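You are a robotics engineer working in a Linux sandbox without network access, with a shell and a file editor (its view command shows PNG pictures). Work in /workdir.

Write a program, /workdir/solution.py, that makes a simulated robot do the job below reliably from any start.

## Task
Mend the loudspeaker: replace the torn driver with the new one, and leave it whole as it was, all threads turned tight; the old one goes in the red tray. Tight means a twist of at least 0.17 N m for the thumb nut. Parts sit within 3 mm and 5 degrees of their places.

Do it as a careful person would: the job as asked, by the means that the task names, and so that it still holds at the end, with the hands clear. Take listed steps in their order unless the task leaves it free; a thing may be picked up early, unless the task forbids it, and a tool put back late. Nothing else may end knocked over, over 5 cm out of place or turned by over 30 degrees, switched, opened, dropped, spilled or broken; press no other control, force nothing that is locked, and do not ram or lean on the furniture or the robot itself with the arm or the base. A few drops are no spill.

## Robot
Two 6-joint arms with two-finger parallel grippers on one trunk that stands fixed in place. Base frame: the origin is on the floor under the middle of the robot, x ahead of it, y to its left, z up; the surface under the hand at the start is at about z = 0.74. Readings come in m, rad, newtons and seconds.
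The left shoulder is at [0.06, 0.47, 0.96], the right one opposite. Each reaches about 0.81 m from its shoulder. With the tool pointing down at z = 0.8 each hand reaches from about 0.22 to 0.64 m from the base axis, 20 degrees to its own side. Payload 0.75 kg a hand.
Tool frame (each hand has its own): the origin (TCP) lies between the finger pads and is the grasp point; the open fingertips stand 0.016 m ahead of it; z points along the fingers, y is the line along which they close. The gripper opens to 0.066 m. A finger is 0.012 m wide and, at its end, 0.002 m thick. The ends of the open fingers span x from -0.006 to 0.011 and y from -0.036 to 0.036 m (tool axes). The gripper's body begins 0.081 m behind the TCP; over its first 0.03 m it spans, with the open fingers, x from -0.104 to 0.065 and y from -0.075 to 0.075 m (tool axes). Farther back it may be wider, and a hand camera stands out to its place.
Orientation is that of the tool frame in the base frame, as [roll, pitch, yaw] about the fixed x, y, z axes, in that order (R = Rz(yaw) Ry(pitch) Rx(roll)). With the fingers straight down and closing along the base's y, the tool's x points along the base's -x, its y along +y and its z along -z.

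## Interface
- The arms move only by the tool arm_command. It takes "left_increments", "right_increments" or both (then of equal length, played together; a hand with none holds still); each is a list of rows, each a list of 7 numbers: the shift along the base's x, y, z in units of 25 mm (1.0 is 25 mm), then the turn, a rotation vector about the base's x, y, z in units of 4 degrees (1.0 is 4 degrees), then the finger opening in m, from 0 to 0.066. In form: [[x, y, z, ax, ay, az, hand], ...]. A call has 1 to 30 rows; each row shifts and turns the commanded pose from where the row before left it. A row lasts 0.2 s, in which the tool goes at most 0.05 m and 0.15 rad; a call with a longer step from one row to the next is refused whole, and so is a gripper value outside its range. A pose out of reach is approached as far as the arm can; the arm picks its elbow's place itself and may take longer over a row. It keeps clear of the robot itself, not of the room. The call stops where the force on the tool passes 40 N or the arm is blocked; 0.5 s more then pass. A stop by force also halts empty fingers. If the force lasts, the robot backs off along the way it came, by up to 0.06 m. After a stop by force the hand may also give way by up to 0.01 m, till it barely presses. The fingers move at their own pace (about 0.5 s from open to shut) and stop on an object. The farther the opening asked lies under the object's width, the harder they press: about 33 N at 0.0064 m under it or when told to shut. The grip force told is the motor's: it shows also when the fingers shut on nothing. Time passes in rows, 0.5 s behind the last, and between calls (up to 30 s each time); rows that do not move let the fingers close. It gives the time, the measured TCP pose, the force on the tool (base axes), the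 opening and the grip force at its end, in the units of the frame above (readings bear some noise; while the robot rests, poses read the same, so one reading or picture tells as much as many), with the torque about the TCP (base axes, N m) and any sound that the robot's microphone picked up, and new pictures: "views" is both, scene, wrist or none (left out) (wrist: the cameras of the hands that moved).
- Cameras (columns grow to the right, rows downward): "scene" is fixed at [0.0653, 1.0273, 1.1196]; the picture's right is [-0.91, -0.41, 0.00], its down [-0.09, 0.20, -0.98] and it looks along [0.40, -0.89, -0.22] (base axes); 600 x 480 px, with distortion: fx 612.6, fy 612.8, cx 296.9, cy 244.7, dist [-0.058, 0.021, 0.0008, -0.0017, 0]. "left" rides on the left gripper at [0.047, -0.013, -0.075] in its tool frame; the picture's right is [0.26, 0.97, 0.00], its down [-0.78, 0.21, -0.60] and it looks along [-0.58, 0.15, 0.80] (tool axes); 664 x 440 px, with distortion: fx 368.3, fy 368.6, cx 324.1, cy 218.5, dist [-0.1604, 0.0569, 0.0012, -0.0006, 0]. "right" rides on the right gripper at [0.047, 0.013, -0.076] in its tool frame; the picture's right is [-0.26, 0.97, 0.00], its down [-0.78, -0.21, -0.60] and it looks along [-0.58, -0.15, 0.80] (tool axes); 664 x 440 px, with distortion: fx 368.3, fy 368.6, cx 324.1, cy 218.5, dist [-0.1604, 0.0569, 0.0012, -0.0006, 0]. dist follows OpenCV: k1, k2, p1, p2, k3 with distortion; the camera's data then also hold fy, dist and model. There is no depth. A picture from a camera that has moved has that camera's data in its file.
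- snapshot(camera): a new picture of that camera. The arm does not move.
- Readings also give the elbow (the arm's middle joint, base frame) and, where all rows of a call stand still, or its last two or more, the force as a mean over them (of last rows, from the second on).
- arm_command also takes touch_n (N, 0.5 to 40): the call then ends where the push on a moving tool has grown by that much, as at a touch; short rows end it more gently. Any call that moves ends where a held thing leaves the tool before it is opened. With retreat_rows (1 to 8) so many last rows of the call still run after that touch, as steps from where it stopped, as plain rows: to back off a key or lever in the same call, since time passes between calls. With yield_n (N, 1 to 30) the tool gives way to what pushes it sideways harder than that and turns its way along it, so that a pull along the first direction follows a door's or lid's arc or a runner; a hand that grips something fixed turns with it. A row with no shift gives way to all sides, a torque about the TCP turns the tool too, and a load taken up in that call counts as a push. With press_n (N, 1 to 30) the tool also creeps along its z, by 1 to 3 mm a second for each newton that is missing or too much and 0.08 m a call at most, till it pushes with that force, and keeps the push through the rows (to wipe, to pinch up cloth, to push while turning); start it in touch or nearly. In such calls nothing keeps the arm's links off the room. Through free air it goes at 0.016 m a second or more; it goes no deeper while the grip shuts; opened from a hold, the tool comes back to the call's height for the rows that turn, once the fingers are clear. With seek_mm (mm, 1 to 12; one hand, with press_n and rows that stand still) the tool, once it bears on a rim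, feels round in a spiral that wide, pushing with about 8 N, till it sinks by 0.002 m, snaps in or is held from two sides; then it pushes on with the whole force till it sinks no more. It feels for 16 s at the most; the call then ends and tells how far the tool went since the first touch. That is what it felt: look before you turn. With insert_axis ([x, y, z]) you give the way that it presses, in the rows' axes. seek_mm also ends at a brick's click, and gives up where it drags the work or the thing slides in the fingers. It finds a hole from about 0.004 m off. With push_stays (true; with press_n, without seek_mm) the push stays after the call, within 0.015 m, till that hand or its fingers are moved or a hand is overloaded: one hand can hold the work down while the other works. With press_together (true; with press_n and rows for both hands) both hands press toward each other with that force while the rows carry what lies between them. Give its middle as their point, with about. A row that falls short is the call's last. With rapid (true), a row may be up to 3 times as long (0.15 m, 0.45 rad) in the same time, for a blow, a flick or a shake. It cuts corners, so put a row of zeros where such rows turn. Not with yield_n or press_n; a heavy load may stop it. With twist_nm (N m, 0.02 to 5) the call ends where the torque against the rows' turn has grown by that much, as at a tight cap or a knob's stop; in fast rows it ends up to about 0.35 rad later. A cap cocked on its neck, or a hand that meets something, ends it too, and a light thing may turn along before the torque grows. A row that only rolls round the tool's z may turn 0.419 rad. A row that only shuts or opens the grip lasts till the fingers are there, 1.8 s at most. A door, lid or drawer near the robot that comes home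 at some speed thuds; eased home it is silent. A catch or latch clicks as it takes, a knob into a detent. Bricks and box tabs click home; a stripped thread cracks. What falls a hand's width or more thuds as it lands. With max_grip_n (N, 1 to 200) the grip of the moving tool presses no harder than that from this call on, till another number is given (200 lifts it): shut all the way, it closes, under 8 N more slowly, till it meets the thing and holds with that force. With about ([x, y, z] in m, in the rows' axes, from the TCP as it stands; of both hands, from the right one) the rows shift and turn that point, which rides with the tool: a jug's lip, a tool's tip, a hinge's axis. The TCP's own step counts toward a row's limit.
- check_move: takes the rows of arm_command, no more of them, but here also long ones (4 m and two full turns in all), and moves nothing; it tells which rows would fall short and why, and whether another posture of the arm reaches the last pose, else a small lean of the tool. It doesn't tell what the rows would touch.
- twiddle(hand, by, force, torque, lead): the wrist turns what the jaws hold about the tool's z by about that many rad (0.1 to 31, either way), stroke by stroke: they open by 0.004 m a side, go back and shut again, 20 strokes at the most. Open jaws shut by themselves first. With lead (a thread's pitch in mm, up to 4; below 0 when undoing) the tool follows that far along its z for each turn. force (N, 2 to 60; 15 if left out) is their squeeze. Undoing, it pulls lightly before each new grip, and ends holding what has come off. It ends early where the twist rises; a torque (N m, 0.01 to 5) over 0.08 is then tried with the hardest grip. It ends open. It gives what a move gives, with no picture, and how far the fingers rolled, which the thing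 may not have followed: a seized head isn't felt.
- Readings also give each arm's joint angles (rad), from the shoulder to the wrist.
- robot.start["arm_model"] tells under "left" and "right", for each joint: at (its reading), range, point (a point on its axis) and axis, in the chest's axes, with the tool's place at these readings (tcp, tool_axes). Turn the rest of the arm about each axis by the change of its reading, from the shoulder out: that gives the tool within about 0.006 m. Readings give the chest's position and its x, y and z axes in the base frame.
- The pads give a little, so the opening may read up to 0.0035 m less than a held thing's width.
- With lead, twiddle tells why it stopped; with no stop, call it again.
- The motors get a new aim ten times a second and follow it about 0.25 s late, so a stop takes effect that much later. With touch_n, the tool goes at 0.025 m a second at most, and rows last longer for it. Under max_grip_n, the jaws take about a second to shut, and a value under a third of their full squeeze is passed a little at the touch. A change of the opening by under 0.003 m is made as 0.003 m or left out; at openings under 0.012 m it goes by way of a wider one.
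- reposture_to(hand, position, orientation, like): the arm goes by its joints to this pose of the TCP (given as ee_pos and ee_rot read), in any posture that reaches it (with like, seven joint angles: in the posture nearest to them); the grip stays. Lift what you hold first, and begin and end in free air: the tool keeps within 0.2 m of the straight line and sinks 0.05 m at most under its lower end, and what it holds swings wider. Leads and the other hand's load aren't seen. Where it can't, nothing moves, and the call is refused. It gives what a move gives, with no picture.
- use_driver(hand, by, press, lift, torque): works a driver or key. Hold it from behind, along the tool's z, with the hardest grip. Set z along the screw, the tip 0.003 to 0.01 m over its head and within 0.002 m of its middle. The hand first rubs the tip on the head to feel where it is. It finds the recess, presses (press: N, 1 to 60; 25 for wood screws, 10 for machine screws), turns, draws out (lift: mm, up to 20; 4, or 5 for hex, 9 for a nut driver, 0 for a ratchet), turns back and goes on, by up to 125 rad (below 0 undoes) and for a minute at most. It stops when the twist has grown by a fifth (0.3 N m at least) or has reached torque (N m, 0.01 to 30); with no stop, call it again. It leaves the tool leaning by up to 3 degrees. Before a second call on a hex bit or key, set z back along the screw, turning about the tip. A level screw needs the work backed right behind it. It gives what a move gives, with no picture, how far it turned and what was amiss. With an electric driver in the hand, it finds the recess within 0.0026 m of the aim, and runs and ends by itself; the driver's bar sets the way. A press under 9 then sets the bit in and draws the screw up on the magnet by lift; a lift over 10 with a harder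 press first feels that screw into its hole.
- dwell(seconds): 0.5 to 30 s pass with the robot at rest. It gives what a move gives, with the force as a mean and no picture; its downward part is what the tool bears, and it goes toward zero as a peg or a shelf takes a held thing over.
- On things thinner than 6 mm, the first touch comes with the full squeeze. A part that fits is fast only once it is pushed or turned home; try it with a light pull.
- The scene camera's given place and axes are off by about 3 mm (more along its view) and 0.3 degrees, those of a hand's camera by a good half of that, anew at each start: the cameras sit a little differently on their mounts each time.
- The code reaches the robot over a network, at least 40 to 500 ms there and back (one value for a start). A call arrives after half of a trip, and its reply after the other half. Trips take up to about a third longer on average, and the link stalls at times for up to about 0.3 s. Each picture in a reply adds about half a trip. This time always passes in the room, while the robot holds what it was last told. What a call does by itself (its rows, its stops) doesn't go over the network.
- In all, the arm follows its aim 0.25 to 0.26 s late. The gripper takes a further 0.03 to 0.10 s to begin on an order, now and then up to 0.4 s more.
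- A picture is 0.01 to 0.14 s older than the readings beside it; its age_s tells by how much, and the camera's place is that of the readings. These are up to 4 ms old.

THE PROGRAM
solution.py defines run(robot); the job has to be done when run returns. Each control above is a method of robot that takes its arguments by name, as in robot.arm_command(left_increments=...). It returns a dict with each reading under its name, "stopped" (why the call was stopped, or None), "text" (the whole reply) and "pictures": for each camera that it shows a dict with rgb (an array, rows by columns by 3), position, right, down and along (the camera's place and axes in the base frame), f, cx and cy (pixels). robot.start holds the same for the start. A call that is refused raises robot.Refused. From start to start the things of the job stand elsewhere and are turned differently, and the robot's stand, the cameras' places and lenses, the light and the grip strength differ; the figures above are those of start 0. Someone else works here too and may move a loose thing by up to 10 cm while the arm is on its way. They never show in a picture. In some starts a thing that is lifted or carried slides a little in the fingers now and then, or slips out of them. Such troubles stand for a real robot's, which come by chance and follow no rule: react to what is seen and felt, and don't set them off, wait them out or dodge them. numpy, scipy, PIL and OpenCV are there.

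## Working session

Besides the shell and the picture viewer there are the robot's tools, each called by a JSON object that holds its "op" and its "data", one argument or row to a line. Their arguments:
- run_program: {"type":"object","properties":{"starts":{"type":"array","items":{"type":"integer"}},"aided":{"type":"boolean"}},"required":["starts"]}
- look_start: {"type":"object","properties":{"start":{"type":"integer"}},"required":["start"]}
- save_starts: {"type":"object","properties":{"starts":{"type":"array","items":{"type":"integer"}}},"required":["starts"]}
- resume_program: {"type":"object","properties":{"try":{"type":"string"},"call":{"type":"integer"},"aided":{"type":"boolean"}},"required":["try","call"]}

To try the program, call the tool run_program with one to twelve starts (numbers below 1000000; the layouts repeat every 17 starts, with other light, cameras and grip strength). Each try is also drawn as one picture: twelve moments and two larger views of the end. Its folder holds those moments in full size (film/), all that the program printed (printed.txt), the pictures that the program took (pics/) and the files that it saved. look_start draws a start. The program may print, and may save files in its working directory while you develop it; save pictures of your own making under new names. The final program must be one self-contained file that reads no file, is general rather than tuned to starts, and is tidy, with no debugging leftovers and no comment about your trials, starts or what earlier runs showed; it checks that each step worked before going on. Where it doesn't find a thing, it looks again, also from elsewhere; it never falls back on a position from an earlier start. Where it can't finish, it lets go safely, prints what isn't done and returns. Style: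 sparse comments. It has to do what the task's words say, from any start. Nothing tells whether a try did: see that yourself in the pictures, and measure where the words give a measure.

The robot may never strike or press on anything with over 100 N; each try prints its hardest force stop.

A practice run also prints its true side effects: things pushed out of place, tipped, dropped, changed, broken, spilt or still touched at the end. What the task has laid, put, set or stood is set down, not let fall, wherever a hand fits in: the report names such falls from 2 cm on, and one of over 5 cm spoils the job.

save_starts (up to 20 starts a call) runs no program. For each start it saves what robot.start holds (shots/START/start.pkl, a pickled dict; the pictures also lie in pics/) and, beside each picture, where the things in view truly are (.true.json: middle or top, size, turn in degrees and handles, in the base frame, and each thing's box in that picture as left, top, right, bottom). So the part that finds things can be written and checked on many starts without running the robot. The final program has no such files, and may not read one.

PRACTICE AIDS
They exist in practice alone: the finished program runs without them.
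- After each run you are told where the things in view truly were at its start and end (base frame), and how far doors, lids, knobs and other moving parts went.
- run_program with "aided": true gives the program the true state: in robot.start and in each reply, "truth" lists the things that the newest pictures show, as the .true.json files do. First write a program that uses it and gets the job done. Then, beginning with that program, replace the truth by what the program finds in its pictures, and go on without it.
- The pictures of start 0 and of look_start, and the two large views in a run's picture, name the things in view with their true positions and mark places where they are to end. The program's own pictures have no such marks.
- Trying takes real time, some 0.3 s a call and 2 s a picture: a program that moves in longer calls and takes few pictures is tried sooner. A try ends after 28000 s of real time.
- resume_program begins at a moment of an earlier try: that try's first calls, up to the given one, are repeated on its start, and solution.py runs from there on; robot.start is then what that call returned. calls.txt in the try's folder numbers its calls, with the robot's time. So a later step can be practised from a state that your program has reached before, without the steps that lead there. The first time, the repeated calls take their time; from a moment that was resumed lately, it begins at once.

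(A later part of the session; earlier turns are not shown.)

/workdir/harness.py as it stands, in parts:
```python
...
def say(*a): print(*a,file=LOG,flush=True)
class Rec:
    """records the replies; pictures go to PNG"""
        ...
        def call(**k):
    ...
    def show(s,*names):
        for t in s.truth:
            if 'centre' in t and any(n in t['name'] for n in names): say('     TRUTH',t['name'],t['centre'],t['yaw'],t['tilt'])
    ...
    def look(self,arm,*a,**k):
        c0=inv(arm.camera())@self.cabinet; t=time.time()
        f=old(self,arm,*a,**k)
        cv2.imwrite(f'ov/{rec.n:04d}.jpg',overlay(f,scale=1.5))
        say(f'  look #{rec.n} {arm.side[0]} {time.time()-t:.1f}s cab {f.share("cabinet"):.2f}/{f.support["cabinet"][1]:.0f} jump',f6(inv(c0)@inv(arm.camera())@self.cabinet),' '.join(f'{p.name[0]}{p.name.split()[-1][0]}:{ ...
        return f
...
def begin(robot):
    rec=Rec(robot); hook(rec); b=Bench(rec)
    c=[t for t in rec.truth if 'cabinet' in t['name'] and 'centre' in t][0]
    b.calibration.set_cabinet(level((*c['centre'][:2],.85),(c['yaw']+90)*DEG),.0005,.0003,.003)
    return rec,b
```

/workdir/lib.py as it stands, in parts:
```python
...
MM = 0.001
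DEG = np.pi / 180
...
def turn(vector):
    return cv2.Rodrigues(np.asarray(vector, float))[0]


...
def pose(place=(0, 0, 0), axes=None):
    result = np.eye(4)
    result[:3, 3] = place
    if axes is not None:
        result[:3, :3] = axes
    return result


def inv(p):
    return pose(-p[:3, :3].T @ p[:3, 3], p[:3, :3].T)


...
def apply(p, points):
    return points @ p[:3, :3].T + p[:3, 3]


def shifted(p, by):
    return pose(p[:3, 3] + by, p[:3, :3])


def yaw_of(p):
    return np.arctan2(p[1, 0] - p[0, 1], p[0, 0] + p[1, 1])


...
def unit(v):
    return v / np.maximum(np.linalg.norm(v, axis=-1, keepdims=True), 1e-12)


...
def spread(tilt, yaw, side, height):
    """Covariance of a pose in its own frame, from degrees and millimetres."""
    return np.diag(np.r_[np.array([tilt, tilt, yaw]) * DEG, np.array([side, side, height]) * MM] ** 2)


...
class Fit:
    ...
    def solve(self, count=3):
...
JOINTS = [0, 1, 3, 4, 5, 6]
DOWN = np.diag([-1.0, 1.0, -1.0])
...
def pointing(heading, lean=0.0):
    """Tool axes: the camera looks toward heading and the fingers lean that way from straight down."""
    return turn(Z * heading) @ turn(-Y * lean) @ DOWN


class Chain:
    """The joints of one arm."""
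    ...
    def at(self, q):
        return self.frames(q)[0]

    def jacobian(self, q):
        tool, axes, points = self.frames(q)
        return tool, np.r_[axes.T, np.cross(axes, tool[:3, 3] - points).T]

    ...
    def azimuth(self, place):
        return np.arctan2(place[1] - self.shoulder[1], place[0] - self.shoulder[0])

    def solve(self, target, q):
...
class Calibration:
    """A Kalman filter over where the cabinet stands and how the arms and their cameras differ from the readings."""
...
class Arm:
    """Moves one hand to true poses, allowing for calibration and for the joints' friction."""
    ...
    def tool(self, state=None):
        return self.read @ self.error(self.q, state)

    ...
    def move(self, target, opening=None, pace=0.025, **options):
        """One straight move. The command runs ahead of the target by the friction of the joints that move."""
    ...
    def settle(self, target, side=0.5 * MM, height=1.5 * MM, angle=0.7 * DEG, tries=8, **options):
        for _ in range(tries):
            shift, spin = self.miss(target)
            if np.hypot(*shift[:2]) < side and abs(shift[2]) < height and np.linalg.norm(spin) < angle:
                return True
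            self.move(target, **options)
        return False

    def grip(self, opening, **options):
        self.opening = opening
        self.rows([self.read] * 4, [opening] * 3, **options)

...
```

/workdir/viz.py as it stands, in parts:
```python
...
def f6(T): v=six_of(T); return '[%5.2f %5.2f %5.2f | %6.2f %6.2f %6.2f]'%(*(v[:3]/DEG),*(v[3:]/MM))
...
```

```bash
cd /workdir && cat harness.py viz.py build.py last.sh mont.py; cat solution.py
```

```text
import sys, pickle, time, os
sys.path.insert(0,'/workdir')
import lib
from viz import *
LOG=open('log.txt','w')
def say(*a): print(*a,file=LOG,flush=True)
class Rec:
    """records the replies; pictures go to PNG"""
    def __init__(s,robot): s.r=robot; s.start=robot.start; s.Refused=robot.Refused; s.n=0; s.f=open('rec.pkl','wb'); s.dump('start',{},robot.start); s.truth=robot.start.get('truth',[])
    def dump(s,name,k,r):
        r=dict(r); r['pictures']={c:dict(p,rgb=cv2.imencode('.png',p['rgb'])[1]) for c,p in r.get('pictures',{}).items()}
        pickle.dump((name,k,r),s.f); s.f.flush()
    def __getattr__(s,name):
        def call(**k):
            r=getattr(s.r,name)(**k); s.n+=1; s.dump(name,k,r); s.last=r
            if r.get('truth'): s.truth=r['truth']
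            h=k.get('hand') or next((x[:-11] for x in k if x.endswith('_increments')),None)
            if h and name!='check_move':
                opt={a:b for a,b in k.items() if not a.endswith('increments') and a not in('views','hand')}
                rows=np.array(k.get(h+'_increments',[[0]*7])); d=rows.sum(0)
                extra=[l for l in r['text'].split('\n') if not l.startswith(('time_s','left_','right_','chest','left joints','right joints','truth'))]
                say(f"  #{s.n} t{r['time_s']:.0f} {name[:4]} {h[0]} n{len(rows)} d{(d[:3]*25).round(1)} r{np.linalg.norm(d[3:6])*4:.0f} {opt or ''} -> {(np.array(r[h+'_ee_pos'])*1000).round(1)} F{np.round(r.get(h+'_mean force',r[h+'_ft_force']),1)} T{r[h+'_ft_torque']} w{r[h+'_gripper_width']*1000:.1f} g{r[h+'_grasp_force']:.0f}",*extra)
            return r
        return call
    def show(s,*names):
        for t in s.truth:
            if 'centre' in t and any(n in t['name'] for n in names): say('     TRUTH',t['name'],t['centre'],t['yaw'],t['tilt'])
def hook(rec):
    os.makedirs('ov',exist_ok=True); old=lib.Bench.look
    def look(self,arm,*a,**k):
        c0=inv(arm.camera())@self.cabinet; t=time.time()
        f=old(self,arm,*a,**k)
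        cv2.imwrite(f'ov/{rec.n:04d}.jpg',overlay(f,scale=1.5))
        say(f'  look #{rec.n} {arm.side[0]} {time.time()-t:.1f}s cab {f.share("cabinet"):.2f}/{f.support["cabinet"][1]:.0f} jump',f6(inv(c0)@inv(arm.camera())@self.cabinet),' '.join(f'{p.name[0]}{p.name.split()[-1][0]}:{p.share:.2f}/{p.sought:.0f}' for p in self.parts if p.sought>0),*[f'\n      held {p.name} '+f6(p.where@pose(axes=DOWN)) for p in self.parts if p.on is arm])
        return f
    lib.Bench.look=look
def begin(robot):
    rec=Rec(robot); hook(rec); b=Bench(rec)
    c=[t for t in rec.truth if 'cabinet' in t['name'] and 'centre' in t][0]
    b.calibration.set_cabinet(level((*c['centre'][:2],.85),(c['yaw']+90)*DEG),.0005,.0003,.003)
    return rec,b
from lib import *
import pickle
from mont import mont
np.set_printoptions(suppress=True,linewidth=200,precision=3)
def overlay(fit,k=0,scale=2,gamma=0.6,crop=None):
    pic,cam,_=fit.views[k]
    im=(255*(pic.rgb[:,:,::-1]/255.)**gamma).astype(np.uint8); 
    cs,_=cv2.findContours(pic.covered,cv2.RETR_LIST,cv2.CHAIN_APPROX_NONE); im=im.copy(); cv2.drawContours(im,cs,-1,(255,100,0),1)
    im=cv2.resize(im,None,fx=scale,fy=scale,interpolation=cv2.INTER_CUBIC)
    for c,n,o in fit.outlines():
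        if o.picture is not pic: continue
        o.search(3); m,a=o.misses(fit.between(c,n),1.0)
        for (u,v),g in zip(o.pixels,a):
            cv2.circle(im,(int(((u+.5)*scale-.5)*16),int(((v+.5)*scale-.5)*16)),12 if scale<3 else 18,(0,255,0) if g>0.25 else (0,0,255),-1,cv2.LINE_AA,4)
    if crop: im=im[int(crop[1]*scale):int(crop[3]*scale),int(crop[0]*scale):int(crop[2]*scale)]
    return im
def tool(r,h): return pose(r[h+'_ee_pos'],Rotation.from_euler('xyz',r[h+'_ee_rot']).as_matrix())
def f6(T): v=six_of(T); return '[%5.2f %5.2f %5.2f | %6.2f %6.2f %6.2f]'%(*(v[:3]/DEG),*(v[3:]/MM))
def heat(views,curve,A,B,occl=True):
    """views: (pic, part_in_camera, occluders); curve(a,b)->(points,tangents) in mm"""
    H=np.zeros((len(B),len(A))); N=H.copy()
    pts=[[curve(a,b) for a in A] for b in B]
    P=np.array([[c[0] for c in row] for row in pts])*MM; Tn=np.array([[c[1] for c in row] for row in pts])
    sh=P.shape[:3]; P=P.reshape(-1,3); Tn=Tn.reshape(-1,3)
    for pic,T,oc in views:
        Pc=apply(T,P); px=pic.project(Pc); n=unit(pic.project(Pc+Tn@T[:3,:3].T*1e-4)-px)[:,::-1]*[1,-1]
        ok=pic.shows(px)
        for s,w in oc:
            l=inv(w); ok[ok]=~s.hides(l[:3,3],apply(l,Pc[ok]))
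        def smp(q): 
            q=q.reshape(sh[0]*sh[1],sh[2],2); return pic.sample(pic.soft,q)
        g=(np.sqrt(((smp(px+.5*n)-smp(px-.5*n))**2).mean(2))/(smp(px+2*n)+smp(px-2*n)).mean(2)*2).reshape(-1); g=g/(g+.15)
        H+=(g*ok).reshape(sh).sum(2); N+=ok.reshape(sh).sum(2)
    return H/(N+0.02*N.max()+1e-9)
def peaks(H,A,B,n=10):
    from scipy.ndimage import maximum_filter,gaussian_filter
    H=gaussian_filter(H,0.7); m=(H==maximum_filter(H,5)); idx=sorted(zip(-H[m],*np.nonzero(m)))[:n]
    return ' '.join('(%.1f,%.1f:%.2f)'%(A[j],B[i],-v) for v,i,j in sorted(idx,key=lambda t:t[2]))
def ring(r,z,x=0,y=0,n=40):
    a=np.linspace(0,2*np.pi,n,endpoint=False)+.03; return np.c_[x+r*np.cos(a),y+r*np.sin(a),z+0*a],np.c_[-np.sin(a),np.cos(a),0*a]
def seg(a,b,n=10):
    a=np.array(a,float);b=np.array(b,float); return np.linspace(a,b,n),np.tile(unit(b-a),(n,1))
import glob
def build():
    return ''.join(open(f).read() for f in sorted(glob.glob('/workdir/src/*.py')))
if __name__=='__main__':
    open('/workdir/lib.py','w').write(build())
ls -d /workdir/runs/*/ | tail -${1:-1} | head -1
import sys,cv2,numpy as np
def mont(out,files,cols=2,scale=1.0,crop=None):
    ims=[]
    for f in files:
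        im=cv2.imread(f) if isinstance(f,str) else f
        if crop: im=im[crop[1]:crop[3],crop[0]:crop[2]]
        if ims and not crop: im=cv2.resize(im,(ims[0].shape[1],ims[0].shape[0]))
        else: im=cv2.resize(im,None,fx=scale,fy=scale,interpolation=cv2.INTER_CUBIC if scale>1 else cv2.INTER_AREA)
        im=im.copy()
        if isinstance(f,str): cv2.putText(im,f.split('/')[-1][:-4],(3,im.shape[0]-5),0,0.45,(0,255,0),1)
        ims.append(im)
    while len(ims)%cols: ims.append(np.zeros_like(ims[0]))
    cv2.imwrite(out,np.vstack([np.hstack(ims[i:i+cols]) for i in range(0,len(ims),cols)]))
if __name__=='__main__':
    crop=None; a=sys.argv[1:]
    if a[3].count(',')==3: crop=list(map(int,a.pop(3).split(',')))
    mont(a[0],a[3:],int(a[1]),float(a[2]),crop)
import sys; sys.path.insert(0,'/workdir')
from harness import *
def run(robot):
    cal=Calibration(); arm=Arm(robot,'right',cal); ch=arm.chain
    Q=lambda: ch.solve(arm.read,arm.q)
    for place,R in(([.41,-.1,.93],pointing(.8)),([.40,-.3,.86],pointing(.4,.2))):
        arm.move(pose(place,R)); q0=Q(); say('arrived',(q0*1000).round(1))
        for t in(.5,1,3):
            arm.call('dwell',seconds=t); say('  dwell',t,((Q()-q0)*1000).round(1))
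        q0=Q(); qc=q0.copy()
        for j,st in((0,1),(1,4),(2,3),(3,2),(4,2),(5,1.5)):
            o=[]
            for s in [1]*12+[-1]*18+[1]*6:
                qn=qc.copy(); qn[j]+=s*st/1000
                arm.rows([ch.at(qc),ch.at(qn)],[.066]); qc=qn; o.append((Q()-q0)*1000)
            o=np.array(o); say('joint',j,'step',st,' '.join('%.1f'%v for v in o[:,j]),'| others range',np.ptp(o,axis=0).round(1))
```

View /workdir/start0/pics/000_scene.png

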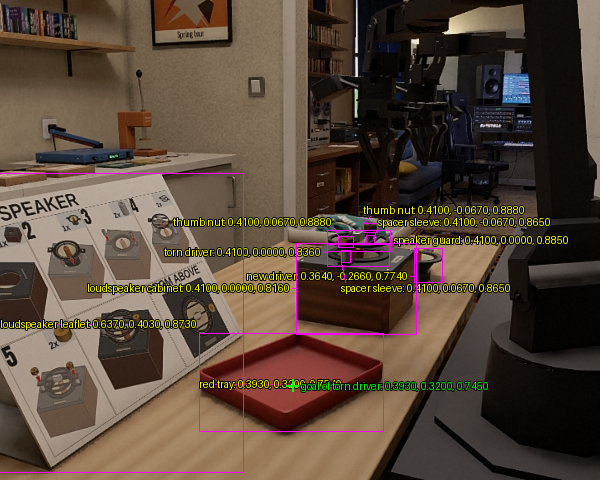

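View /workdir/start0/pics/000_right.png

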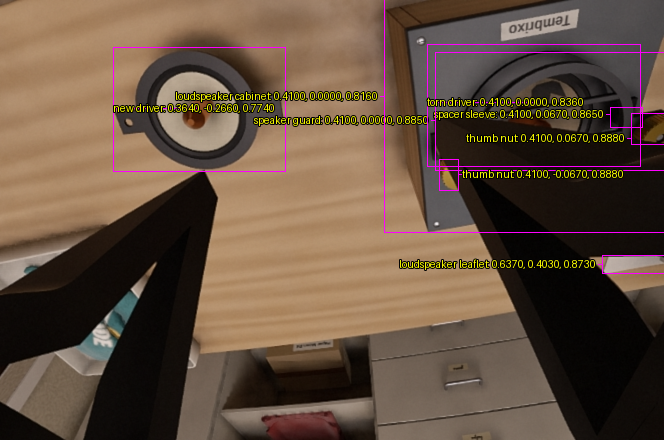

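View /workdir/start0/pics/000_left.png

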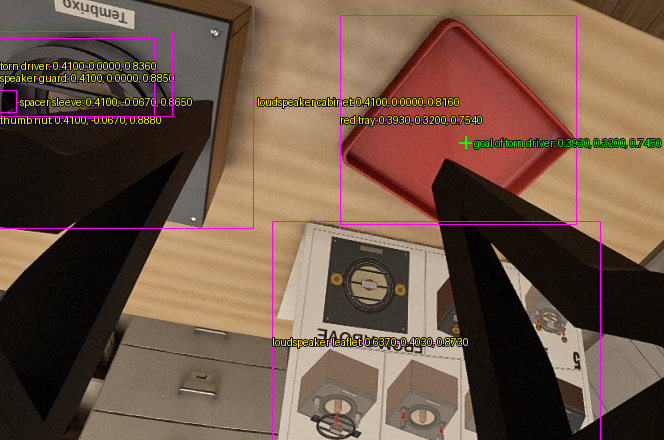

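```bash
cd /workdir && ls runs runs/006_start0 runs/005_start0; cat runs/006_start0/log.txt | cut -c1-260 | head -120; cat shots/0/pics/*scene.true.json | head -c 3500
```

```text
runs:
002_start0
003_start0
004_start0
005_start0
006_start0
007_start0

runs/005_start0:
calls.txt
film
film.png
log.txt
ov
pics
printed.txt
rec.pkl
solution.py

runs/006_start0:
calls.txt
film
film.png
log.txt
ov
pics
printed.txt
rec.pkl
solution.py
  #1 t2 arm_ r n6 d[ 37.6  41.6 -58. ] r30  -> [ 357.8 -100.9  966.5] F[-2.  -2.6  0.1] T[-0.02, 0.07, -0.02] w65.9 g0
  look #2 r 1.6s cab 0.71/449 jump [ 0.35  1.59 -1.45 |  -0.89  -2.28   0.60] rn:0.64/91 rs:0.43/17 gg:0.76/437 td:0.80/285
  #3 t4 arm_ r n4 d[ 51.6  29.7 -41.4] r19  -> [410.6 -69.1 923.6] F[-3.4 -3.4 -1.4] T[0.04, -0.09, 0.0] w40.0 g0
  look #4 r 1.5s cab 0.72/332 jump [ 0.22  0.03 -0.03 |  -0.02  -0.07  -0.24] rn:0.65/133 rs:0.72/13 gg:0.70/663 td:0.68/379
  #5 t6 arm_ r n2 d[-1.2 -0.1  7.9] r1  -> [410.8 -69.8 922.8] F[2.7 4.2 0.7] T[-0.02, 0.04, 0.02] w40.0 g0
  #6 t7 arm_ r n2 d[-0.9  1.2  4.1] r1  -> [409.7 -68.9 922.2] F[ 1.8  3.4 -0.8] T[-0.01, 0.04, -0.01] w40.0 g0
  #7 t8 arm_ r n2 d[1.1 1.3 7.2] r1  -> [410.4 -68.7 927.1] F[ 0.7  1.8 -2. ] T[0.0, 0.01, 0.0] w40.0 g0
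  #8 t9 arm_ r n2 d[-0.8  0.1 -6.7] r1  -> [410.  -68.3 927.6] F[-0.3 -0.5 -1.7] T[0.05, -0.07, -0.01] w40.0 g0
True
  look #9 r 1.5s cab 0.74/327 jump [ 0.02  0.02  0.01 |  -0.09  -0.14   0.09] rn:0.68/129 rs:0.59/12 gg:0.71/676 td:0.70/396
   tool in cab [-0.08 -0.14 49.00 |   0.15 -65.76  76.56]
  #10 t11 arm_ r n6 d[ -1.1  -2.2 -35.9] r1  -> [408.1 -68.7 903.8] F[-0.7 -1.2  1. ] T[0.01, -0.05, 0.01] w40.0 g0
  #11 t12 arm_ r n2 d[ 1.8  0.5 -1.9] r1  -> [409.7 -69.7 899.2] F[-3.1 -3.9 -0.4] T[0.12, -0.02, 0.02] w40.0 g0
  #12 t13 arm_ r n2 d[0.4 2.4 9.7] r1  -> [409.9 -69.1 900.5] F[ 0.2 -0.1 -0.4] T[-0.03, 0.02, 0.02] w40.0 g0
  #13 t14 arm_ r n2 d[0.9 0.6 4.3] r1  -> [409.5 -66.9 901.8] F[-0.6 -1.2 -1.2] T[0.01, -0.08, 0.02] w40.0 g0
  #14 t15 arm_ r n2 d[ 0.2 -3.1 -0.9] r1  -> [410.4 -67.8 902. ] F[2.7 2.3 1.1] T[0.0, 0.03, -0.02] w40.0 g0
  #15 t16 arm_ r n2 d[-0.3 -0.8 -0.2] r0  -> [410.3 -69.4 901. ] F[3.7 3.5 0. ] T[-0.08, 0.09, -0.02] w40.0 g0
  #16 t17 arm_ r n2 d[0.  3.1 3. ] r1  -> [411.2 -67.3 903.9] F[2.  2.6 0. ] T[-0.09, 0.04, -0.02] w40.0 g0
  #17 t18 arm_ r n2 d[-1.1 -1.7 -2.7] r0  -> [410.5 -69.1 900.2] F[4.7 4.6 0.5] T[-0.06, 0.1, 0.02] w40.0 g0
  #18 t19 arm_ r n2 d[0.5 1.9 3.5] r0  -> [411.1 -68.  902.4] F[ 2.   2.4 -1. ] T[-0.01, -0.02, 0.01] w40.0 g0
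False
  look #19 r 1.4s cab 0.69/307 jump [ 0.15  0.06  0.05 |  -0.21   0.17   0.13] rn:0.63/156 rs:0.74/21 gg:0.68/637 td:0.70/377
   tool in cab [-0.01 -0.23 48.77 |   1.17 -65.72  51.39]
  #20 t25 twid r n1 d[0 0 0] r0 {'by': -0.8, 'force': 30, 'lead': -1.0} -> [409.7 -67.5 904.6] F[ 0.8  1.1 -1.2] T[0.05, -0.07, -0.04] w37.4 g0 fingers rolled: -0.803 strokes: 1
   tool in cab [ 0.06 -0.20 94.69 |  -0.33 -65.24  53.54]
  look #21 r 2.0s cab 0.57/406 jump [-0.08 -0.21  0.11 |  -0.21   0.63   0.24] ln:0.63/82 rn:0.65/153 ls:0.73/12 rs:0.71/19 gg:0.69/644 td:0.71/300
     TRUTH thumb nut [0.41, 0.067, 0.888] -90.0 0
     TRUTH thumb nut [0.41, -0.067, 0.888] -44.0 0
     TRUTH loudspeaker cabinet [0.41, 0.0, 0.816] -90.0 0
  #22 t68 twid r n1 d[0 0 0] r0 {'by': -3.14, 'force': 30, 'lead': -1.0} -> [409.6 -69.5 899. ] F[0.9 1.  0.5] T[-0.07, 0.09, 0.01] w36.7 g0 fingers rolled: -3.142 strokes: 5
   tool in cab [ 0.94 -0.11 70.55 |  -0.34 -67.74  47.67]
  look #23 r 2.0s cab 0.57/375 jump [-0.14  0.07  0.08 |  -0.23   0.25  -0.10] ln:0.53/19 rn:0.70/156 rs:0.74/22 gg:0.69/598 td:0.66/285
     TRUTH thumb nut [0.41, 0.067, 0.888] -90.0 0
     TRUTH thumb nut [0.41, -0.067, 0.888] 136.0 0
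     TRUTH loudspeaker cabinet [0.41, 0.0, 0.816] -90.0 0
  #24 t140 twid r n1 d[0 0 0] r0 {'by': -12.56, 'force': 30, 'lead': -1.0} -> [411.1 -70.4 900.9] F[-2.3 -2.6 -1.4] T[0.06, -0.08, 0.0] w65.7 g0 fingers rolled: -6.737 strokes: 5
   tool in cab [ 0.44  0.40 93.59 |   1.33 -68.68  49.60]
  look #25 r 2.0s cab 0.57/439 jump [ 0.06 -0.16  0.64 |   0.85   0.20   0.02] ln:0.61/81 rn:0.62/170 ls:0.76/10 rs:0.77/21 gg:0.70/1009 td:0.73/513
     TRUTH thumb nut [0.41, 0.067, 0.888] -89.0 0
     TRUTH thumb nut [0.412, -0.067, 0.889] -180.0 0
     TRUTH loudspeaker cabinet [0.411, 0.0, 0.816] -89.0 0
[-0.65  0.17  0.00 |   0.14 -66.68  32.24]
  #26 t212 twid r n1 d[0 0 0] r0 {'by': -12.56, 'force': 30, 'lead': -1.0} -> [424.4 -74.8 903.8] F[-0.1 -0.3  0.7] T[-0.02, 0.07, 0.05] w0.0 g26 fingers rolled: -9.233 strokes: 6 stopped: the grip shut on nothing
   tool in cab [-0.02  0.41 155.91 |  14.22 -73.04  52.62]
  look #27 r 2.1s cab 0.09/236 jump [-0.00 -0.00 -0.00 |   0.00   0.00   0.00] rs:0.17/14 gg:0.55/395 td:0.69/306
     TRUTH thumb nut [0.415, 0.059, 0.888] -93.0 0
     TRUTH thumb nut [0.404, -0.075, 0.891] -10.0 0
     TRUTH loudspeaker cabinet [0.41, -0.008, 0.816] -95.0 0
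[-0.65  0.17  0.00 |   0.14 -66.68  32.24]
  #28 t214 twid r n1 d[0 0 0] r0 {'by': -12.56, 'force': 30, 'lead': -1.0} -> [424.3 -74.7 903.5] F[-0.1 -0.   0.6] T[-0.07, 0.01, 0.02] w0.0 g25 fingers rolled: 0.0 strokes: 0 stopped: the jaws are shut, and hold nothing
   tool in cab [ 0.15  0.45 155.91 |  14.12 -72.94  52.32]
  look #29 r 1.4s cab 0.08/233 jump [-0.00 -0.00  0.00 |  -0.00   0.00   0.00] rs:0.20/10 gg:0.56/396 td:0.69/306
     TRUTH thumb nut [0.415, 0.059, 0.888] -93.0 0
     TRUTH thumb nut [0.404, -0.075, 0.891] -10.0 0
     TRUTH loudspeaker cabinet [0.41, -0.008, 0.816] -95.0 0
[-0.65  0.17  0.00 |   0.14 -66.68  32.24]
{"time_s": 0.0, "things": [{"name": "new driver", "centre": [0.364, -0.266, 0.774], "size": [0.154, 0.112, 0.068], "yaw": -99.0, "tilt": 0, "foot_top_z": [0.74, 0.808], "box": [414, 248, 442, 282]}, {"name": "spacer sleeve", "centre": [0.41, 0.067, 0.865], "size": [0.015, 0.015, 0.022], "yaw": -90.0, "tilt": 0, "foot_top_z": [0.854, 0.876], "box": [341, 250, 350, 262]}, {"name": "spacer sleeve", "centre": [0.41, -0.067, 0.865], "size": [0.015, 0.015, 0.022], "yaw": -90.0, "tilt": 0, "foot_top_z": [0.854, 0.876], "box": [366, 235, 374, 244]}, {"name": "speaker guard", "centre": [0.41, 0.0, 0.885], "size": [0.154, 0.112, 0.018], "yaw": -90.0, "tilt": 0, "foot_top_z": [0.876, 0.894], "box": [327, 230, 390, 251]}, {"name": "thumb nut", "centre": [0.41, 0.067, 0.888], "size": [0.025, 0.025, 0.014], "yaw": -90.0, "tilt": 0, "foot_top_z": [0.881, 0.895], "box": [338, 236, 353, 247]}, {"name": "thumb nut", "centre": [0.41, -0.067, 0.888], "size": [0.025, 0.025, 0.014], "yaw": -90.0, "tilt": 0, "foot_top_z": [0.881, 0.895], "box": [363, 223, 377, 232]}, {"name": "torn driver", "centre": [0.41, 0.0, 0.836], "size": [0.154, 0.112, 0.068], "yaw": -90.0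, "tilt": 0, "foot_top_z": [0.802, 0.87], "box": [327, 244, 389, 266]}, {"name": "red tray", "top": [0.393, 0.32, 0.745], "size": [0.186, 0.156], "yaw": -109.0}, {"name": "loudspeaker cabinet", "centre": [0.41, 0.0, 0.816], "size": [0.17, 0.17, 0.153], "yaw": -90.0, "tilt": 0, "foot_top_z": [0.74, 0.893], "box": [296, 243, 416, 334]}, {"name": "red tray", "centre": [0.393, 0.32, 0.754], "size": [0.2, 0.17, 0.028], "yaw": -109.0, "tilt": 0, "foot_top_z": [0.74, 0.768], "box": [199, 333, 383, 431]}, {"name": "loudspeaker leaflet", "centre": [0.637, 0.403, 0.873], "size": [0.42, 0.193, 0.265], "yaw": -90.0, "tilt": 0, "foot_top_z": [0.74, 1.005], "box": [-15, 173, 243, 472]}]}
```

```bash
cd /workdir && python3 build.py && cat runs/006_start0/solution.py && cat > solution.py <<'EOF'
import sys; sys.path.insert(0,'/workdir')
from harness import *
def roll(arm, by, rise=0.0, step=0.4, **opt):
    axis=(arm.read@inv(arm.chain.at(arm.q))@arm.chain.at(arm.q+arm.lag))[:3,2]
    n=int(np.ceil(abs(by)/step))
    rows=[[0,0,rise/n/0.025,*(axis*by/n/(4*DEG)),arm.opening]]*n
    arm.call('arm_command',**{arm.side+'_increments':np.array(rows).tolist()},views='none',**opt)
def run(robot):
    rec,b=begin(robot); L,R=b.arms; nut=b.nuts[1]
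    def grasp(z,h): return pose(apply(b.cabinet,np.array([0,-.067,z])),pointing(h))
    az=R.chain.azimuth(grasp(0,0)[:3,3])
    R.move(shifted(grasp(.11,az-.3),[-.04,-.03,0])); b.look(R)
    R.move(grasp(.075,az),.04); b.look(R)
    R.move(grasp(.051,az)); R.settle(grasp(.051,az),side=1*MM,height=2*MM,tries=4); b.look(R)
    say('q',R.q)
    try: roll(R,2.7-R.q[5])
    except robot.Refused as e: say('refused',e)
    say('q',R.q,f6(inv(b.cabinet)@R.tool()))
    for k in range(16):
        t=R.tool(); h=yaw_of(t@pose(axes=DOWN))
        z=nut.where[2,3]+.020
        R.settle(grasp(z,h),side=1.2*MM,height=2*MM,angle=1.5*DEG,tries=4)
        R.grip(.021); say('   gripped',f6(inv(b.cabinet)@R.tool()@pose(axes=DOWN)),R.q)
        try: roll(R,-2.7-R.q[5],rise=0.86*MM)
        except robot.Refused as e:
            say('refused',e); roll(R,-2.7-R.q[5])
        say('   rolled ',f6(inv(b.cabinet)@R.tool()@pose(axes=DOWN)),R.q)
        z0=R.tool()[2,3]
        R.rows([pose(),pose([0,0,.009]),pose([0,0,.018]),pose([0,0,.018])],[R.opening]*3)
        say('   pulled',(R.tool()[2,3]-z0)/MM)
        if R.tool()[2,3]-z0>.006:
            rec.snapshot(camera='right'); rec.show('nut','cabinet'); say('FREE'); break
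        R.rows([pose(),pose([0,0,-.018])],[R.opening])
        R.grip(.036)
        roll(R,2.7-R.q[5])
        nut.where=shifted(nut.where,[0,0,.86*MM]); nut.doubt=spread(.2,.7,.3,1.0)
        b.look(R); rec.show('nut','cabinet'); say(k,'nut z',nut.where[2,3]/MM)
EOF
```

```text
import sys; sys.path.insert(0,'/workdir')
from harness import *
def run(robot):
    rec,b=begin(robot); arm=b.arms[1]; nut=b.nuts[1]
    def rel(): say('   tool in cab',f6(inv(b.cabinet)@arm.tool()@pose(axes=DOWN)))
    c=b.cabinet[:3,3]
    arm.move(pose(c+[-.05,-.1,.12],pointing(30*DEG,5*DEG))); b.look(arm)
    p=b.place_of(nut)[:3,3]; head=arm.chain.azimuth(p)
    at=lambda h:pose(b.place_of(nut)[:3,3]+Z*(.020+h),pointing(head))
    arm.move(at(.025),.04); b.look(arm); say(arm.settle(at(.025))); b.look(arm); rel()
    arm.move(at(0),pace=.008); say(arm.settle(at(0),height=1*MM)); b.look(arm); rel()
    arm.call('twiddle',hand='right',by=-0.8,force=30,lead=-1.0); rel(); b.look(arm); rec.show('nut','cab')
    arm.call('twiddle',hand='right',by=-3.14,force=30,lead=-1.0); rel(); b.look(arm); rec.show('nut','cab')
    for i in range(3):
        nut.doubt=spread(.5,1,.5,3)
        arm.call('twiddle',hand='right',by=-12.56,force=30,lead=-1.0); rel(); b.look(arm); rec.show('nut','cab'); say(f6(nut.where))
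```

{"op": "run_program", "data": {
  "starts": [0],
  "aided": true
}}

```text
start 0: the program ran to its end; ended at 16 s after 13 calls; force stops 0; side effects: mo nut2 is still touched; mo torn does not stay where it was left; mo guard does not stay where it was left; mo nut2 does not stay where it was left; picture: runs/008_start0/film.png
truly, at the start (base frame, m): new driver middle [0.364, -0.266, 0.774], turned -99.0 degrees; spacer sleeve middle [0.41, 0.067, 0.865], turned -90.0 degrees; spacer sleeve middle [0.41, -0.067, 0.865], turned -90.0 degrees; speaker guard middle [0.41, 0.0, 0.885], turned -90.0 degrees; thumb nut middle [0.41, 0.067, 0.888], turned -90.0 degrees; thumb nut middle [0.41, -0.067, 0.888], turned -90.0 degrees; torn driver middle [0.41, 0.0, 0.836], turned -90.0 degrees; red tray top [0.393, 0.32, 0.745], turned -109.0 degrees; loudspeaker cabinet middle [0.41, 0.0, 0.816], turned -90.0 degrees; red tray middle [0.393, 0.32, 0.754], turned -109.0 degrees; loudspeaker leaflet middle [0.637, 0.403, 0.873], turned -90.0 degrees
truly, at the end (base frame, m): new driver middle [0.364, -0.266, 0.774], turned -99.0 degrees; spacer sleeve middle [0.41, 0.065, 0.865], turned -91.0 degrees; spacer sleeve middle [0.407, -0.069, 0.868], turned -91.0 degrees; speaker guard middle [0.409, -0.001, 0.887], turned -91.0 degrees; thumb nut middle [0.41, 0.066, 0.888], turned -91.0 degrees; thumb nut middle [0.407, -0.068, 0.892], turned -141.0 degrees; torn driver middle [0.408, -0.002, 0.838], turned -91.0 degrees; red tray top [0.393, 0.32, 0.745], turned -109.0 degrees; loudspeaker cabinet middle [0.408, -0.003, 0.818], turned -91.0 degrees; red tray middle [0.393, 0.32, 0.754], turned -109.0 degrees; fittings tray middle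 [0.375, -0.1, 0.578], turned -90.0 degrees; valve tray middle [0.375, 0.195, 0.579], turned -90.0 degrees; loudspeaker leaflet middle [0.637, 0.403, 0.873], turned -90.0 degrees
```

```bash
cd /workdir && cat $(sh last.sh)log.txt | cut -c1-230 | head -90
```

```text
  #1 t2 arm_ r n6 d[ 48.9  43.2 -68.3] r32  -> [368.4 -98.7 955.7] F[-2.7 -3.2 -0.1] T[-0.05, 0.04, -0.01] w65.9 g0
  look #2 r 1.6s cab 0.70/485 jump [ 0.38  1.50 -1.34 |  -0.40  -1.91   0.83] rn:0.63/96 rs:0.40/20 gg:0.75/451 td:0.79/257
  #3 t4 arm_ r n4 d[ 41.7  28.6 -31.3] r16  -> [412.4 -70.  923. ] F[-3.4 -3.4 -1.4] T[0.04, -0.1, 0.0] w40.0 g0
  look #4 r 1.4s cab 0.71/322 jump [ 0.13  0.13 -0.11 |  -0.40  -0.13   0.12] rn:0.64/133 rs:0.68/14 gg:0.70/651 td:0.69/380
  #5 t6 arm_ r n3 d[ -3.7  -0.8 -26.2] r1  -> [410.7 -69.2 901.7] F[0.  1.1 1.6] T[-0.03, 0.06, 0.02] w40.0 g0
  look #6 r 1.8s cab 0.68/311 jump [ 0.18  0.10  0.08 |  -0.63   0.20   0.36] rn:0.58/157 rs:0.69/21 gg:0.67/611 td:0.68/367
q [0.841 0.705 1.026 0.026 1.426 0.003]
  #7 t8 arm_ r n7 d[0. 0. 0.] r155  -> [408.  -70.  898.4] F[-3.1 -2.7  0.4] T[0.04, -0.05, -0.01] w40.0 g0
q [0.85  0.735 0.986 0.012 1.48  2.698] [141.28 109.13 -3.89 |  -1.98 -67.79  47.37]
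  #8 t9 arm_ r n2 d[ 3.5  0.8 12.6] r4  -> [411.8 -69.5 897.8] F[4.5 4.4 1.5] T[-0.06, 0.05, -0.01] w40.0 g0
  #9 t10 arm_ r n2 d[-1.8  0.3  4. ] r1  -> [410.6 -70.3 901.8] F[4.4 4.5 0.8] T[-0.03, 0.07, -0.02] w40.0 g0
  #10 t12 arm_ r n3 d[0. 0. 0.] r0  -> [409.3 -70.3 901.7] F[ 1.9  2.6 -0.6] T[0.08, -0.15, 0.0] w23.7 g13
   gripped [ 0.26  0.32 -104.80 |  -0.78 -68.14  50.67] [0.841 0.689 1.056 0.03  1.401 2.69 ]
  #11 t15 arm_ r n14 d[0.  0.  0.9] r309  -> [407.6 -71.8 903.4] F[-1.7 -2.4  2. ] T[-0.13, 0.15, -0.01] w23.8 g13
   rolled  [-0.34 -2.97 -156.42 |  -2.37 -69.58  52.46] [ 0.853  0.705  1.025  0.     1.45  -2.677]
  #12 t16 arm_ r n3 d[ 0.  0. 18.] r0  -> [405.6 -69.6 910.6] F[ 1.1  2.3 -9. ] T[-0.03, 0.05, 0.0] w23.8 g14
   pulled 7.174974697766623
     TRUTH thumb nut [0.41, 0.066, 0.888] -91.0 1
     TRUTH thumb nut [0.407, -0.068, 0.892] -141.0 1
     TRUTH loudspeaker cabinet [0.408, -0.003, 0.818] -91.0 1
FREE
```

```bash
cd /workdir && cat > t6.py <<'EOF'
from viz import *
import sys
def load(f):
    out=[]
    with open(f,'rb') as h:
        while True:
            try: out.append(pickle.load(h))
            except EOFError: return out
if __name__=='__main__':
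  st=pickle.load(open('shots/0/start.pkl','rb'))
  chest=pose(st['chest position'])
  ch=Chain(st['arm_model']['right'],chest)
  print(st['arm_model']['right'])
  for run in ('008_start0','006_start0'):
    L=load(f'runs/{run}/rec.pkl'); r0=L[0][2]
    for name,C in (('read',tool(r0,'right')),('down',pose(r0['right_ee_pos'],DOWN))):
        print(run,name); 
        for n,k,r in L[1:]:
            if n=='twiddle': break
            if n!='arm_command': continue
            for row in k['right_increments']:
                C=pose(C[:3,3]+np.array(row[:3])*.025,turn(np.array(row[3:6])*4*DEG)@C[:3,:3])
            q=np.array(r['right_joint angles'])[JOINTS]; T=tool(r,'right')
            qr=ch.solve(T,q); qc=ch.solve(C,q)
            tau=ch.jacobian(q)[1].T@np.r_[r['right_ft_torque'],r.get('right_mean force',r['right_ft_force'])]
            print(((qc-qr)*1000).round(1),tau.round(2),((qr-q)*1000).round(1))
  print(L[1][2]['text'])
EOF
python3 t6.py
```

```text
{'at': [0.89588, 0.22794, 0.0, 1.39225, 0.00332, 1.53589, 0.89029], 'range': [[-3.05433, 3.05433], [-1.81514, 1.22173], [0.0, 0.0], [0.03491, 3.10669], [-3.05433, 3.05433], [-1.8326, 2.19911], [-3.05433, 3.05433]], 'point': [[0.06, -0.47, -0.0481], [0.06, -0.47, 0.0], [0.06, -0.47, 0.0], [0.1386, -0.3718, 0.2788], [0.2634, -0.2158, 0.2689], [0.3258, -0.1378, 0.2639], [0.3246, -0.1388, 0.1592]], 'axis': [[0.0, 0.0, 1.0], [-0.7807, 0.6249, 0.0], [0.0, 0.0, 0.0], [-0.7807, 0.6249, 0.0], [0.6241, 0.7798, -0.0495], [-0.7806, 0.625, 0.0032], [-0.0116, -0.0093, -0.9999]], 'slides': [False, False, False, False, False, False, False], 'tcp': [0.3236, -0.1397, 0.0642], 'tool_axes': [[-0.9999, -0.0046, 0.0109], [-0.0047, 0.9999, -0.0093], [-0.0108, -0.0093, -0.9999]]}
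008_start0 read
[  0.7  10.7 -18.1 -10.1   0.3  -4.2] [0.   0.13 1.12 0.   0.9  0.01] [ 0.9 -1.  -1.3  0.7  0.8  0.5]
[  6.2   8.7 -21.1 -15.9   8.5   2.8] [ 0.16  0.82  1.42 -0.02  0.86 -0.  ] [-0.4  1.6 -1.9 -1.1  1.6  0.6]
[  7.2   2.6   6.3 -16.5 -10.    7.3] [ 0.41 -0.84 -0.61  0.17 -0.1  -0.02] [1.2 0.4 0.7 1.1 1.  0.9]
[ -9.6  -6.6  11.7  21.1 -25.2  -0.8] [ 0.29 -0.02  0.82  0.1   0.75  0.01] [ 1.1 -0.3 -0.4 -1.3 -0.3  0.5]
[ -9.1 -41.5  31.1  22.8 -40.1 -12.8] [-0.26 -1.11 -1.92 -0.06 -1.17  0.01] [ 0.3  0.3 -0.3 -0.3  1.   0.3]
[ -6.  -36.2  21.3  20.1 -32.4 -17.7] [-0.2  -0.72 -1.74 -0.01 -1.19  0.02] [ 0.1  0.6 -1.3 -0.4 -0.2 -0.1]
[ -7.5 -31.2  11.9  19.2 -26.3 -13.8] [ 0.14  0.   -0.77  0.   -0.8  -0.  ] [ 0.6 -0.4  1.1  0.5  0.7 -0.9]
[ -5.7 -51.   49.6  12.3 -79.6 -18.2] [-0.17 -0.69  0.34 -0.03  0.8   0.01] [ 0.8 -0.5 -2.1 -1.2  0.9  1.2]
[-10.1 -60.3  29.8   8.9 -53.1  -9.5] [ 0.35  4.69  2.07  0.15 -0.51 -0.  ] [-0.9  0.7 -2.   0.1  0.2  0.2]
008_start0 down
[ -1.4   1.7  -3.2  -5.1 -17.7  -2.4] [0.   0.13 1.12 0.   0.9  0.01] [ 0.9 -1.  -1.3  0.7  0.8  0.5]
[ 3.  -0.6 -4.3 -7.2 -9.   3.2] [ 0.16  0.82  1.42 -0.02  0.86 -0.  ] [-0.4  1.6 -1.9 -1.1  1.6  0.6]
[  4.1  -6.1  22.   -7.9 -27.    7.2] [ 0.41 -0.84 -0.61  0.17 -0.1  -0.02] [1.2 0.4 0.7 1.1 1.  0.9]
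[ -5.1  -1.7   2.7   9.1 -15.8   9.7] [ 0.29 -0.02  0.82  0.1   0.75  0.01] [ 1.1 -0.3 -0.4 -1.3 -0.3  0.5]
[ -4.6 -37.1  22.7  10.3 -31.1  -1.3] [-0.26 -1.11 -1.92 -0.06 -1.17  0.01] [ 0.3  0.3 -0.3 -0.3  1.   0.3]
[ -1.4 -31.9  13.2   7.5 -23.6  -5.9] [-0.2  -0.72 -1.74 -0.01 -1.19  0.02] [ 0.1  0.6 -1.3 -0.4 -0.2 -0.1]
[ -2.9 -26.9   3.8   6.6 -17.6  -2.1] [ 0.14  0.   -0.77  0.   -0.8  -0.  ] [ 0.6 -0.4  1.1  0.5  0.7 -0.9]
[ -4.4 -40.3  30.2   8.8 -58.1 -11.5] [-0.17 -0.69  0.34 -0.03  0.8   0.01] [ 0.8 -0.5 -2.1 -1.2  0.9  1.2]
[ -8.8 -49.1   9.6   5.5 -31.4  -3.1] [ 0.35  4.69  2.07  0.15 -0.51 -0.  ] [-0.9  0.7 -2.   0.1  0.2  0.2]
006_start0 read
[  3.1   9.  -11.9 -12.   -5.7  -0.6] [-0.06 -0.01  0.85  0.04  0.71  0.02] [ 0.2 -0.2 -0.2 -0.1  1.6  0.6]
[  2.5   2.3  -8.1 -11.8  -0.9   1.5] [ 0.17  0.83  1.42 -0.    0.86 -0.  ] [-0.5 -0.6 -0.9 -0.1 -0.4  0.4]
[  6.3 -22.5   7.4 -14.8 -12.2   5.9] [ 0.41 -0.52 -1.3   0.18 -0.94 -0.02] [ 0.2 -0.1 -1.1 -0.1  1.4  1.5]
[  7.4 -29.6   4.2 -17.9  -9.7  10.9] [ 0.46  0.32 -0.59  0.21 -0.71  0.01] [ 1.9  1.2 -1.3 -0.1  2.3  0.9]
[  6.7 -27.4  -7.2 -14.1  -3.7   5.4] [ 0.35  1.01  0.19  0.13 -0.36 -0.  ] [-0.2 -0.5 -0.2 -1.1 -1.2  1.4]
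[  4.6 -14.6  -6.1  -8.1  -3.8   3.7] [-0.06  0.84  0.55 -0.05  0.03  0.01] [ 0.1  0.4 -1.5  0.9  2.2 -0.4]
[  4.1   8.9  -7.8 -16.2  -1.4   7.4] [-0.13 -0.49  0.01 -0.08  0.23 -0.01] [ 0.5 -1.2 -0.7  0.2  0.9 -0.7]
[  5.1   5.6 -11.1 -14.6  -2.6   9.2] [-0.11  0.41  1.26 -0.    0.89 -0.02] [ 0.7  1.5 -1.1  1.2  2.7  1.5]
[  5.1  -9.  -13.   -9.5  -3.9  11.7] [-0.1   0.25  0.14 -0.05  0.02 -0.02] [-0.8  0.5 -0.7  1.1  1.4  0. ]
[  3.5 -15.7 -11.  -15.2  -3.3   7.7] [-0.16  0.65  0.61 -0.13  0.2  -0.02] [-0.1  0.1 -0.3  1.2 -0.9 -0.4]
[  2.9 -19.6  -0.3 -18.5  -4.7   2.1] [-0.3  -0.77 -1.18 -0.06 -0.68  0.02] [-0.6  0.5 -0.9 -0.8  1.3  0.9]
[  2.9 -20.   -2.3 -14.9  -4.5   4.4] [-0.27 -0.18 -1.15 -0.06 -0.89  0.02] [ 1.  -1.4  1.   0.1  1.6  0.1]
[  5.  -21.   -0.5 -13.9  -7.7   9.5] [ 0.09 -0.09 -0.71  0.02 -0.56  0.02] [ 0.2  0.8 -2.   1.1  3.4  0.5]
[  5.4 -21.5  -3.3 -13.   -2.8  11.9] [-0.25 -0.55 -1.68 -0.05 -1.2  -0.02] [ 1.1 -0.  -0.1 -0.9  0.3  2.1]
[  6.3 -20.7  -8.9 -12.6   0.8   8.9] [ 0.05  0.35 -0.49 -0.   -0.63 -0.01] [ 0.2  1.2 -3.   1.1  1.8  0.6]
006_start0 down
[  1.3   0.4   2.1  -7.5 -23.7   1.2] [-0.06 -0.01  0.85  0.04  0.71  0.02] [ 0.2 -0.2 -0.2 -0.1  1.6  0.6]
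[ -0.7  -7.    8.7  -3.2 -18.3   2. ] [ 0.17  0.83  1.42 -0.    0.86 -0.  ] [-0.5 -0.6 -0.9 -0.1 -0.4  0.4]
[  3.1 -31.7  23.8  -6.2 -29.6   6.4] [ 0.41 -0.52 -1.3   0.18 -0.94 -0.02] [ 0.2 -0.1 -1.1 -0.1  1.4  1.5]
[  4.2 -38.7  20.6  -9.3 -27.   11.4] [ 0.46  0.32 -0.59  0.21 -0.71  0.01] [ 1.9  1.2 -1.3 -0.1  2.3  0.9]
[  3.6 -36.7   9.6  -5.6 -21.3   5.9] [ 0.35  1.01  0.19  0.13 -0.36 -0.  ] [-0.2 -0.5 -0.2 -1.1 -1.2  1.4]
[  1.5 -23.9  10.7   0.5 -21.3   4.1] [-0.06  0.84  0.55 -0.05  0.03  0.01] [ 0.1  0.4 -1.5  0.9  2.2 -0.4]
[  1.    0.3   7.8  -7.5 -18.4   7.2] [-0.13 -0.49  0.01 -0.08  0.23 -0.01] [ 0.5 -1.2 -0.7  0.2  0.9 -0.7]
[  2.   -3.1   4.8  -6.  -19.8   9.2] [-0.11  0.41  1.26 -0.    0.89 -0.02] [ 0.7  1.5 -1.1  1.2  2.7  1.5]
[  2.  -17.8   3.   -0.8 -21.2  11.6] [-0.1   0.25  0.14 -0.05  0.02 -0.02] [-0.8  0.5 -0.7  1.1  1.4  0. ]
[  0.3 -24.5   5.2  -6.6 -20.7   7.6] [-0.16  0.65  0.61 -0.13  0.2  -0.02] [-0.1  0.1 -0.3  1.2 -0.9 -0.4]
[ -0.3 -28.3  15.6  -9.9 -21.9   2.1] [-0.3  -0.77 -1.18 -0.06 -0.68  0.02] [-0.6  0.5 -0.9 -0.8  1.3  0.9]
[ -0.3 -28.6  13.4  -6.2 -21.5   4.3] [-0.27 -0.18 -1.15 -0.06 -0.89  0.02] [ 1.  -1.4  1.   0.1  1.6  0.1]
[  1.8 -29.8  15.4  -5.2 -24.9   9.4] [ 0.09 -0.09 -0.71  0.02 -0.56  0.02] [ 0.2  0.8 -2.   1.1  3.4  0.5]
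[  2.2 -30.2  12.5  -4.4 -19.9  11.8] [-0.25 -0.55 -1.68 -0.05 -1.2  -0.02] [ 1.1 -0.  -0.1 -0.9  0.3  2.1]
[  3.1 -29.5   7.2  -3.9 -16.5   8.8] [ 0.05  0.35 -0.49 -0.   -0.63 -0.01] [ 0.2  1.2 -3.   1.1  1.8  0.6]
time_s: 2.3
left_ee_pos: [0.3238, 0.1407, 1.0243]
left_ee_rot: [3.128, -0.007, 3.138]
left_ft_force: [-0.4, 0.4, 0.0]
left_ft_torque: [-0.02, 0.06, 0.0]
left_gripper_width: 0.0659
left_grasp_force: 0.0
left_joint angles: [0.897, 0.227, 0.0, 1.395, -0.002, 1.536, 0.894]
left_elbow: [0.1379, 0.3722, 1.239]
right_ee_pos: [0.3578, -0.1009, 0.9665]
right_ee_rot: [3.138, 0.073, -2.62]
right_ft_force: [-2.0, -2.6, 0.1]
right_ft_torque: [-0.02, 0.07, -0.02]
right_gripper_width: 0.0659
right_grasp_force: 0.1
right_joint angles: [0.902, 0.374, 0.0, 1.37, -0.024, 1.328, 0.384]
right_elbow: [0.162, -0.34, 1.2172]
right joints allow a turn about the tool's z of: [2.618, -3.316]
chest position: [0.0001, -0.0001, 0.9598]
chest axes: [[1.0, 0.0, 0.0], [0.0, 1.0, 0.0], [0.0, 0.0, 1.0]]
```

```bash
cd /workdir && cat > solution.py <<'EOF'
import sys; sys.path.insert(0,'/workdir')
from harness import *
def run(robot):
    rec=Rec(robot); cal=Calibration(); L,R=[Arm(rec,s,cal) for s in('left','right')]
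    def roll(arm,axis,by,step=.4,shift=(0,0,0),**opt):
        n=int(np.ceil(abs(by)/step)); q0=arm.q; p0=arm.read
        arm.call('arm_command',**{arm.side+'_increments':[[*(np.array(shift)/n/.025),*(unit(axis)*by/n/(4*DEG)),.066]]*n},views='none',**opt)
        say('      dq',((arm.q-q0)*1000).round(0),'dp',((arm.read-p0)[:3,3]*1000).round(1))
    ar=R.read[:3,2].copy()
    for by in(1.5,-3,3,-1.5): roll(L,-Z,by)
    for by in(1.5,-3,3,-1.5): roll(R,ar,by)
    for e in(1,2,4,8,16):
        r=[[0,0,0,*(turn(X*e*DEG)@-Z*5.9),.066],[0,0,0,*(turn(X*e*DEG)@Z*5.9),.066]]
        try: L.call('arm_command',left_increments=r,views='none'); say(e,'ok')
        except robot.Refused as x: say(e,x)
    for s in(.1,.5,2,5):
        r=[[0,0,s/25,*(-Z*5.9),.066],[0,0,-s/25,*(Z*5.9),.066]]
        try: L.call('arm_command',left_increments=r,views='none'); say(s,'ok')
        except robot.Refused as x: say(s,x)
    for T in(pose([.41,-.1,.96],pointing(.8)),pose([.412,-.1,.96],pointing(.8)),pose([.40,-.3,.9],pointing(.4,.2))):
        q=R.chain.solve(T,R.q)
        R.call('reposture_to',hand='right',position=T[:3,3].tolist(),orientation=Rotation.from_matrix(T[:3,:3]).as_euler('xyz').tolist(),like=np.insert(q,2,0).tolist())
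        say('   off',f6(inv(T)@R.read),((q-R.q)*1000).round(0))
        for by in(1.5,-3,3,-1.5): roll(R,T[:3,2],by)
        say('   off',f6(inv(T)@R.read),((q-R.q)*1000).round(0))
    say(R.reply['text'])
    say(rec.check_move(right_increments=[[20,0,0,0,0,0,.066]])['text'])
EOF
```

```text
(no output)
```

{"op": "run_program", "data": {
  "starts": [0],
  "aided": true
}}

```text
start 0: the program ran to its end; ended at 46 s after 33 calls; force stops 0; side effects: none; picture: runs/009_start0/film.png
truly, at the start (base frame, m): new driver middle [0.364, -0.266, 0.774], turned -99.0 degrees; spacer sleeve middle [0.41, 0.067, 0.865], turned -90.0 degrees; spacer sleeve middle [0.41, -0.067, 0.865], turned -90.0 degrees; speaker guard middle [0.41, 0.0, 0.885], turned -90.0 degrees; thumb nut middle [0.41, 0.067, 0.888], turned -90.0 degrees; thumb nut middle [0.41, -0.067, 0.888], turned -90.0 degrees; torn driver middle [0.41, 0.0, 0.836], turned -90.0 degrees; red tray top [0.393, 0.32, 0.745], turned -109.0 degrees; loudspeaker cabinet middle [0.41, 0.0, 0.816], turned -90.0 degrees; red tray middle [0.393, 0.32, 0.754], turned -109.0 degrees; loudspeaker leaflet middle [0.637, 0.403, 0.873], turned -90.0 degrees
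truly, at the end (base frame, m): new driver middle [0.364, -0.266, 0.774], turned -99.0 degrees; spacer sleeve middle [0.41, 0.067, 0.865], turned -90.0 degrees; spacer sleeve middle [0.41, -0.067, 0.865], turned -90.0 degrees; speaker guard middle [0.41, 0.0, 0.885], turned -90.0 degrees; thumb nut middle [0.41, 0.067, 0.888], turned -90.0 degrees; thumb nut middle [0.41, -0.067, 0.888], turned -90.0 degrees; torn driver middle [0.41, 0.0, 0.836], turned -90.0 degrees; red tray top [0.393, 0.32, 0.745], turned -109.0 degrees; loudspeaker cabinet middle [0.41, 0.0, 0.816], turned -90.0 degrees; red tray middle [0.393, 0.32, 0.754], turned -109.0 degrees; fittings tray middle [0.375, -0.1, 0.578], turned -90.0 degrees; teal t-shirt middle [0.64, -0.59, 0.767], its own corners (two of the hem, then the upper outer ends) [[0.663, -0.641, 0.748], [0.634, -0.586, 0.747], [0.702, -0.558, 0.746], [0.525, -0.634, 0.746]], the middle of its top edge [0.605, -0.545, 0.747], 22% lying open; shirt basket middle [0.63, -0.592, 0.76], turned -90.0 degrees; loudspeaker leaflet middle [0.637, 0.403, 0.873], turned -90.0 degrees
```

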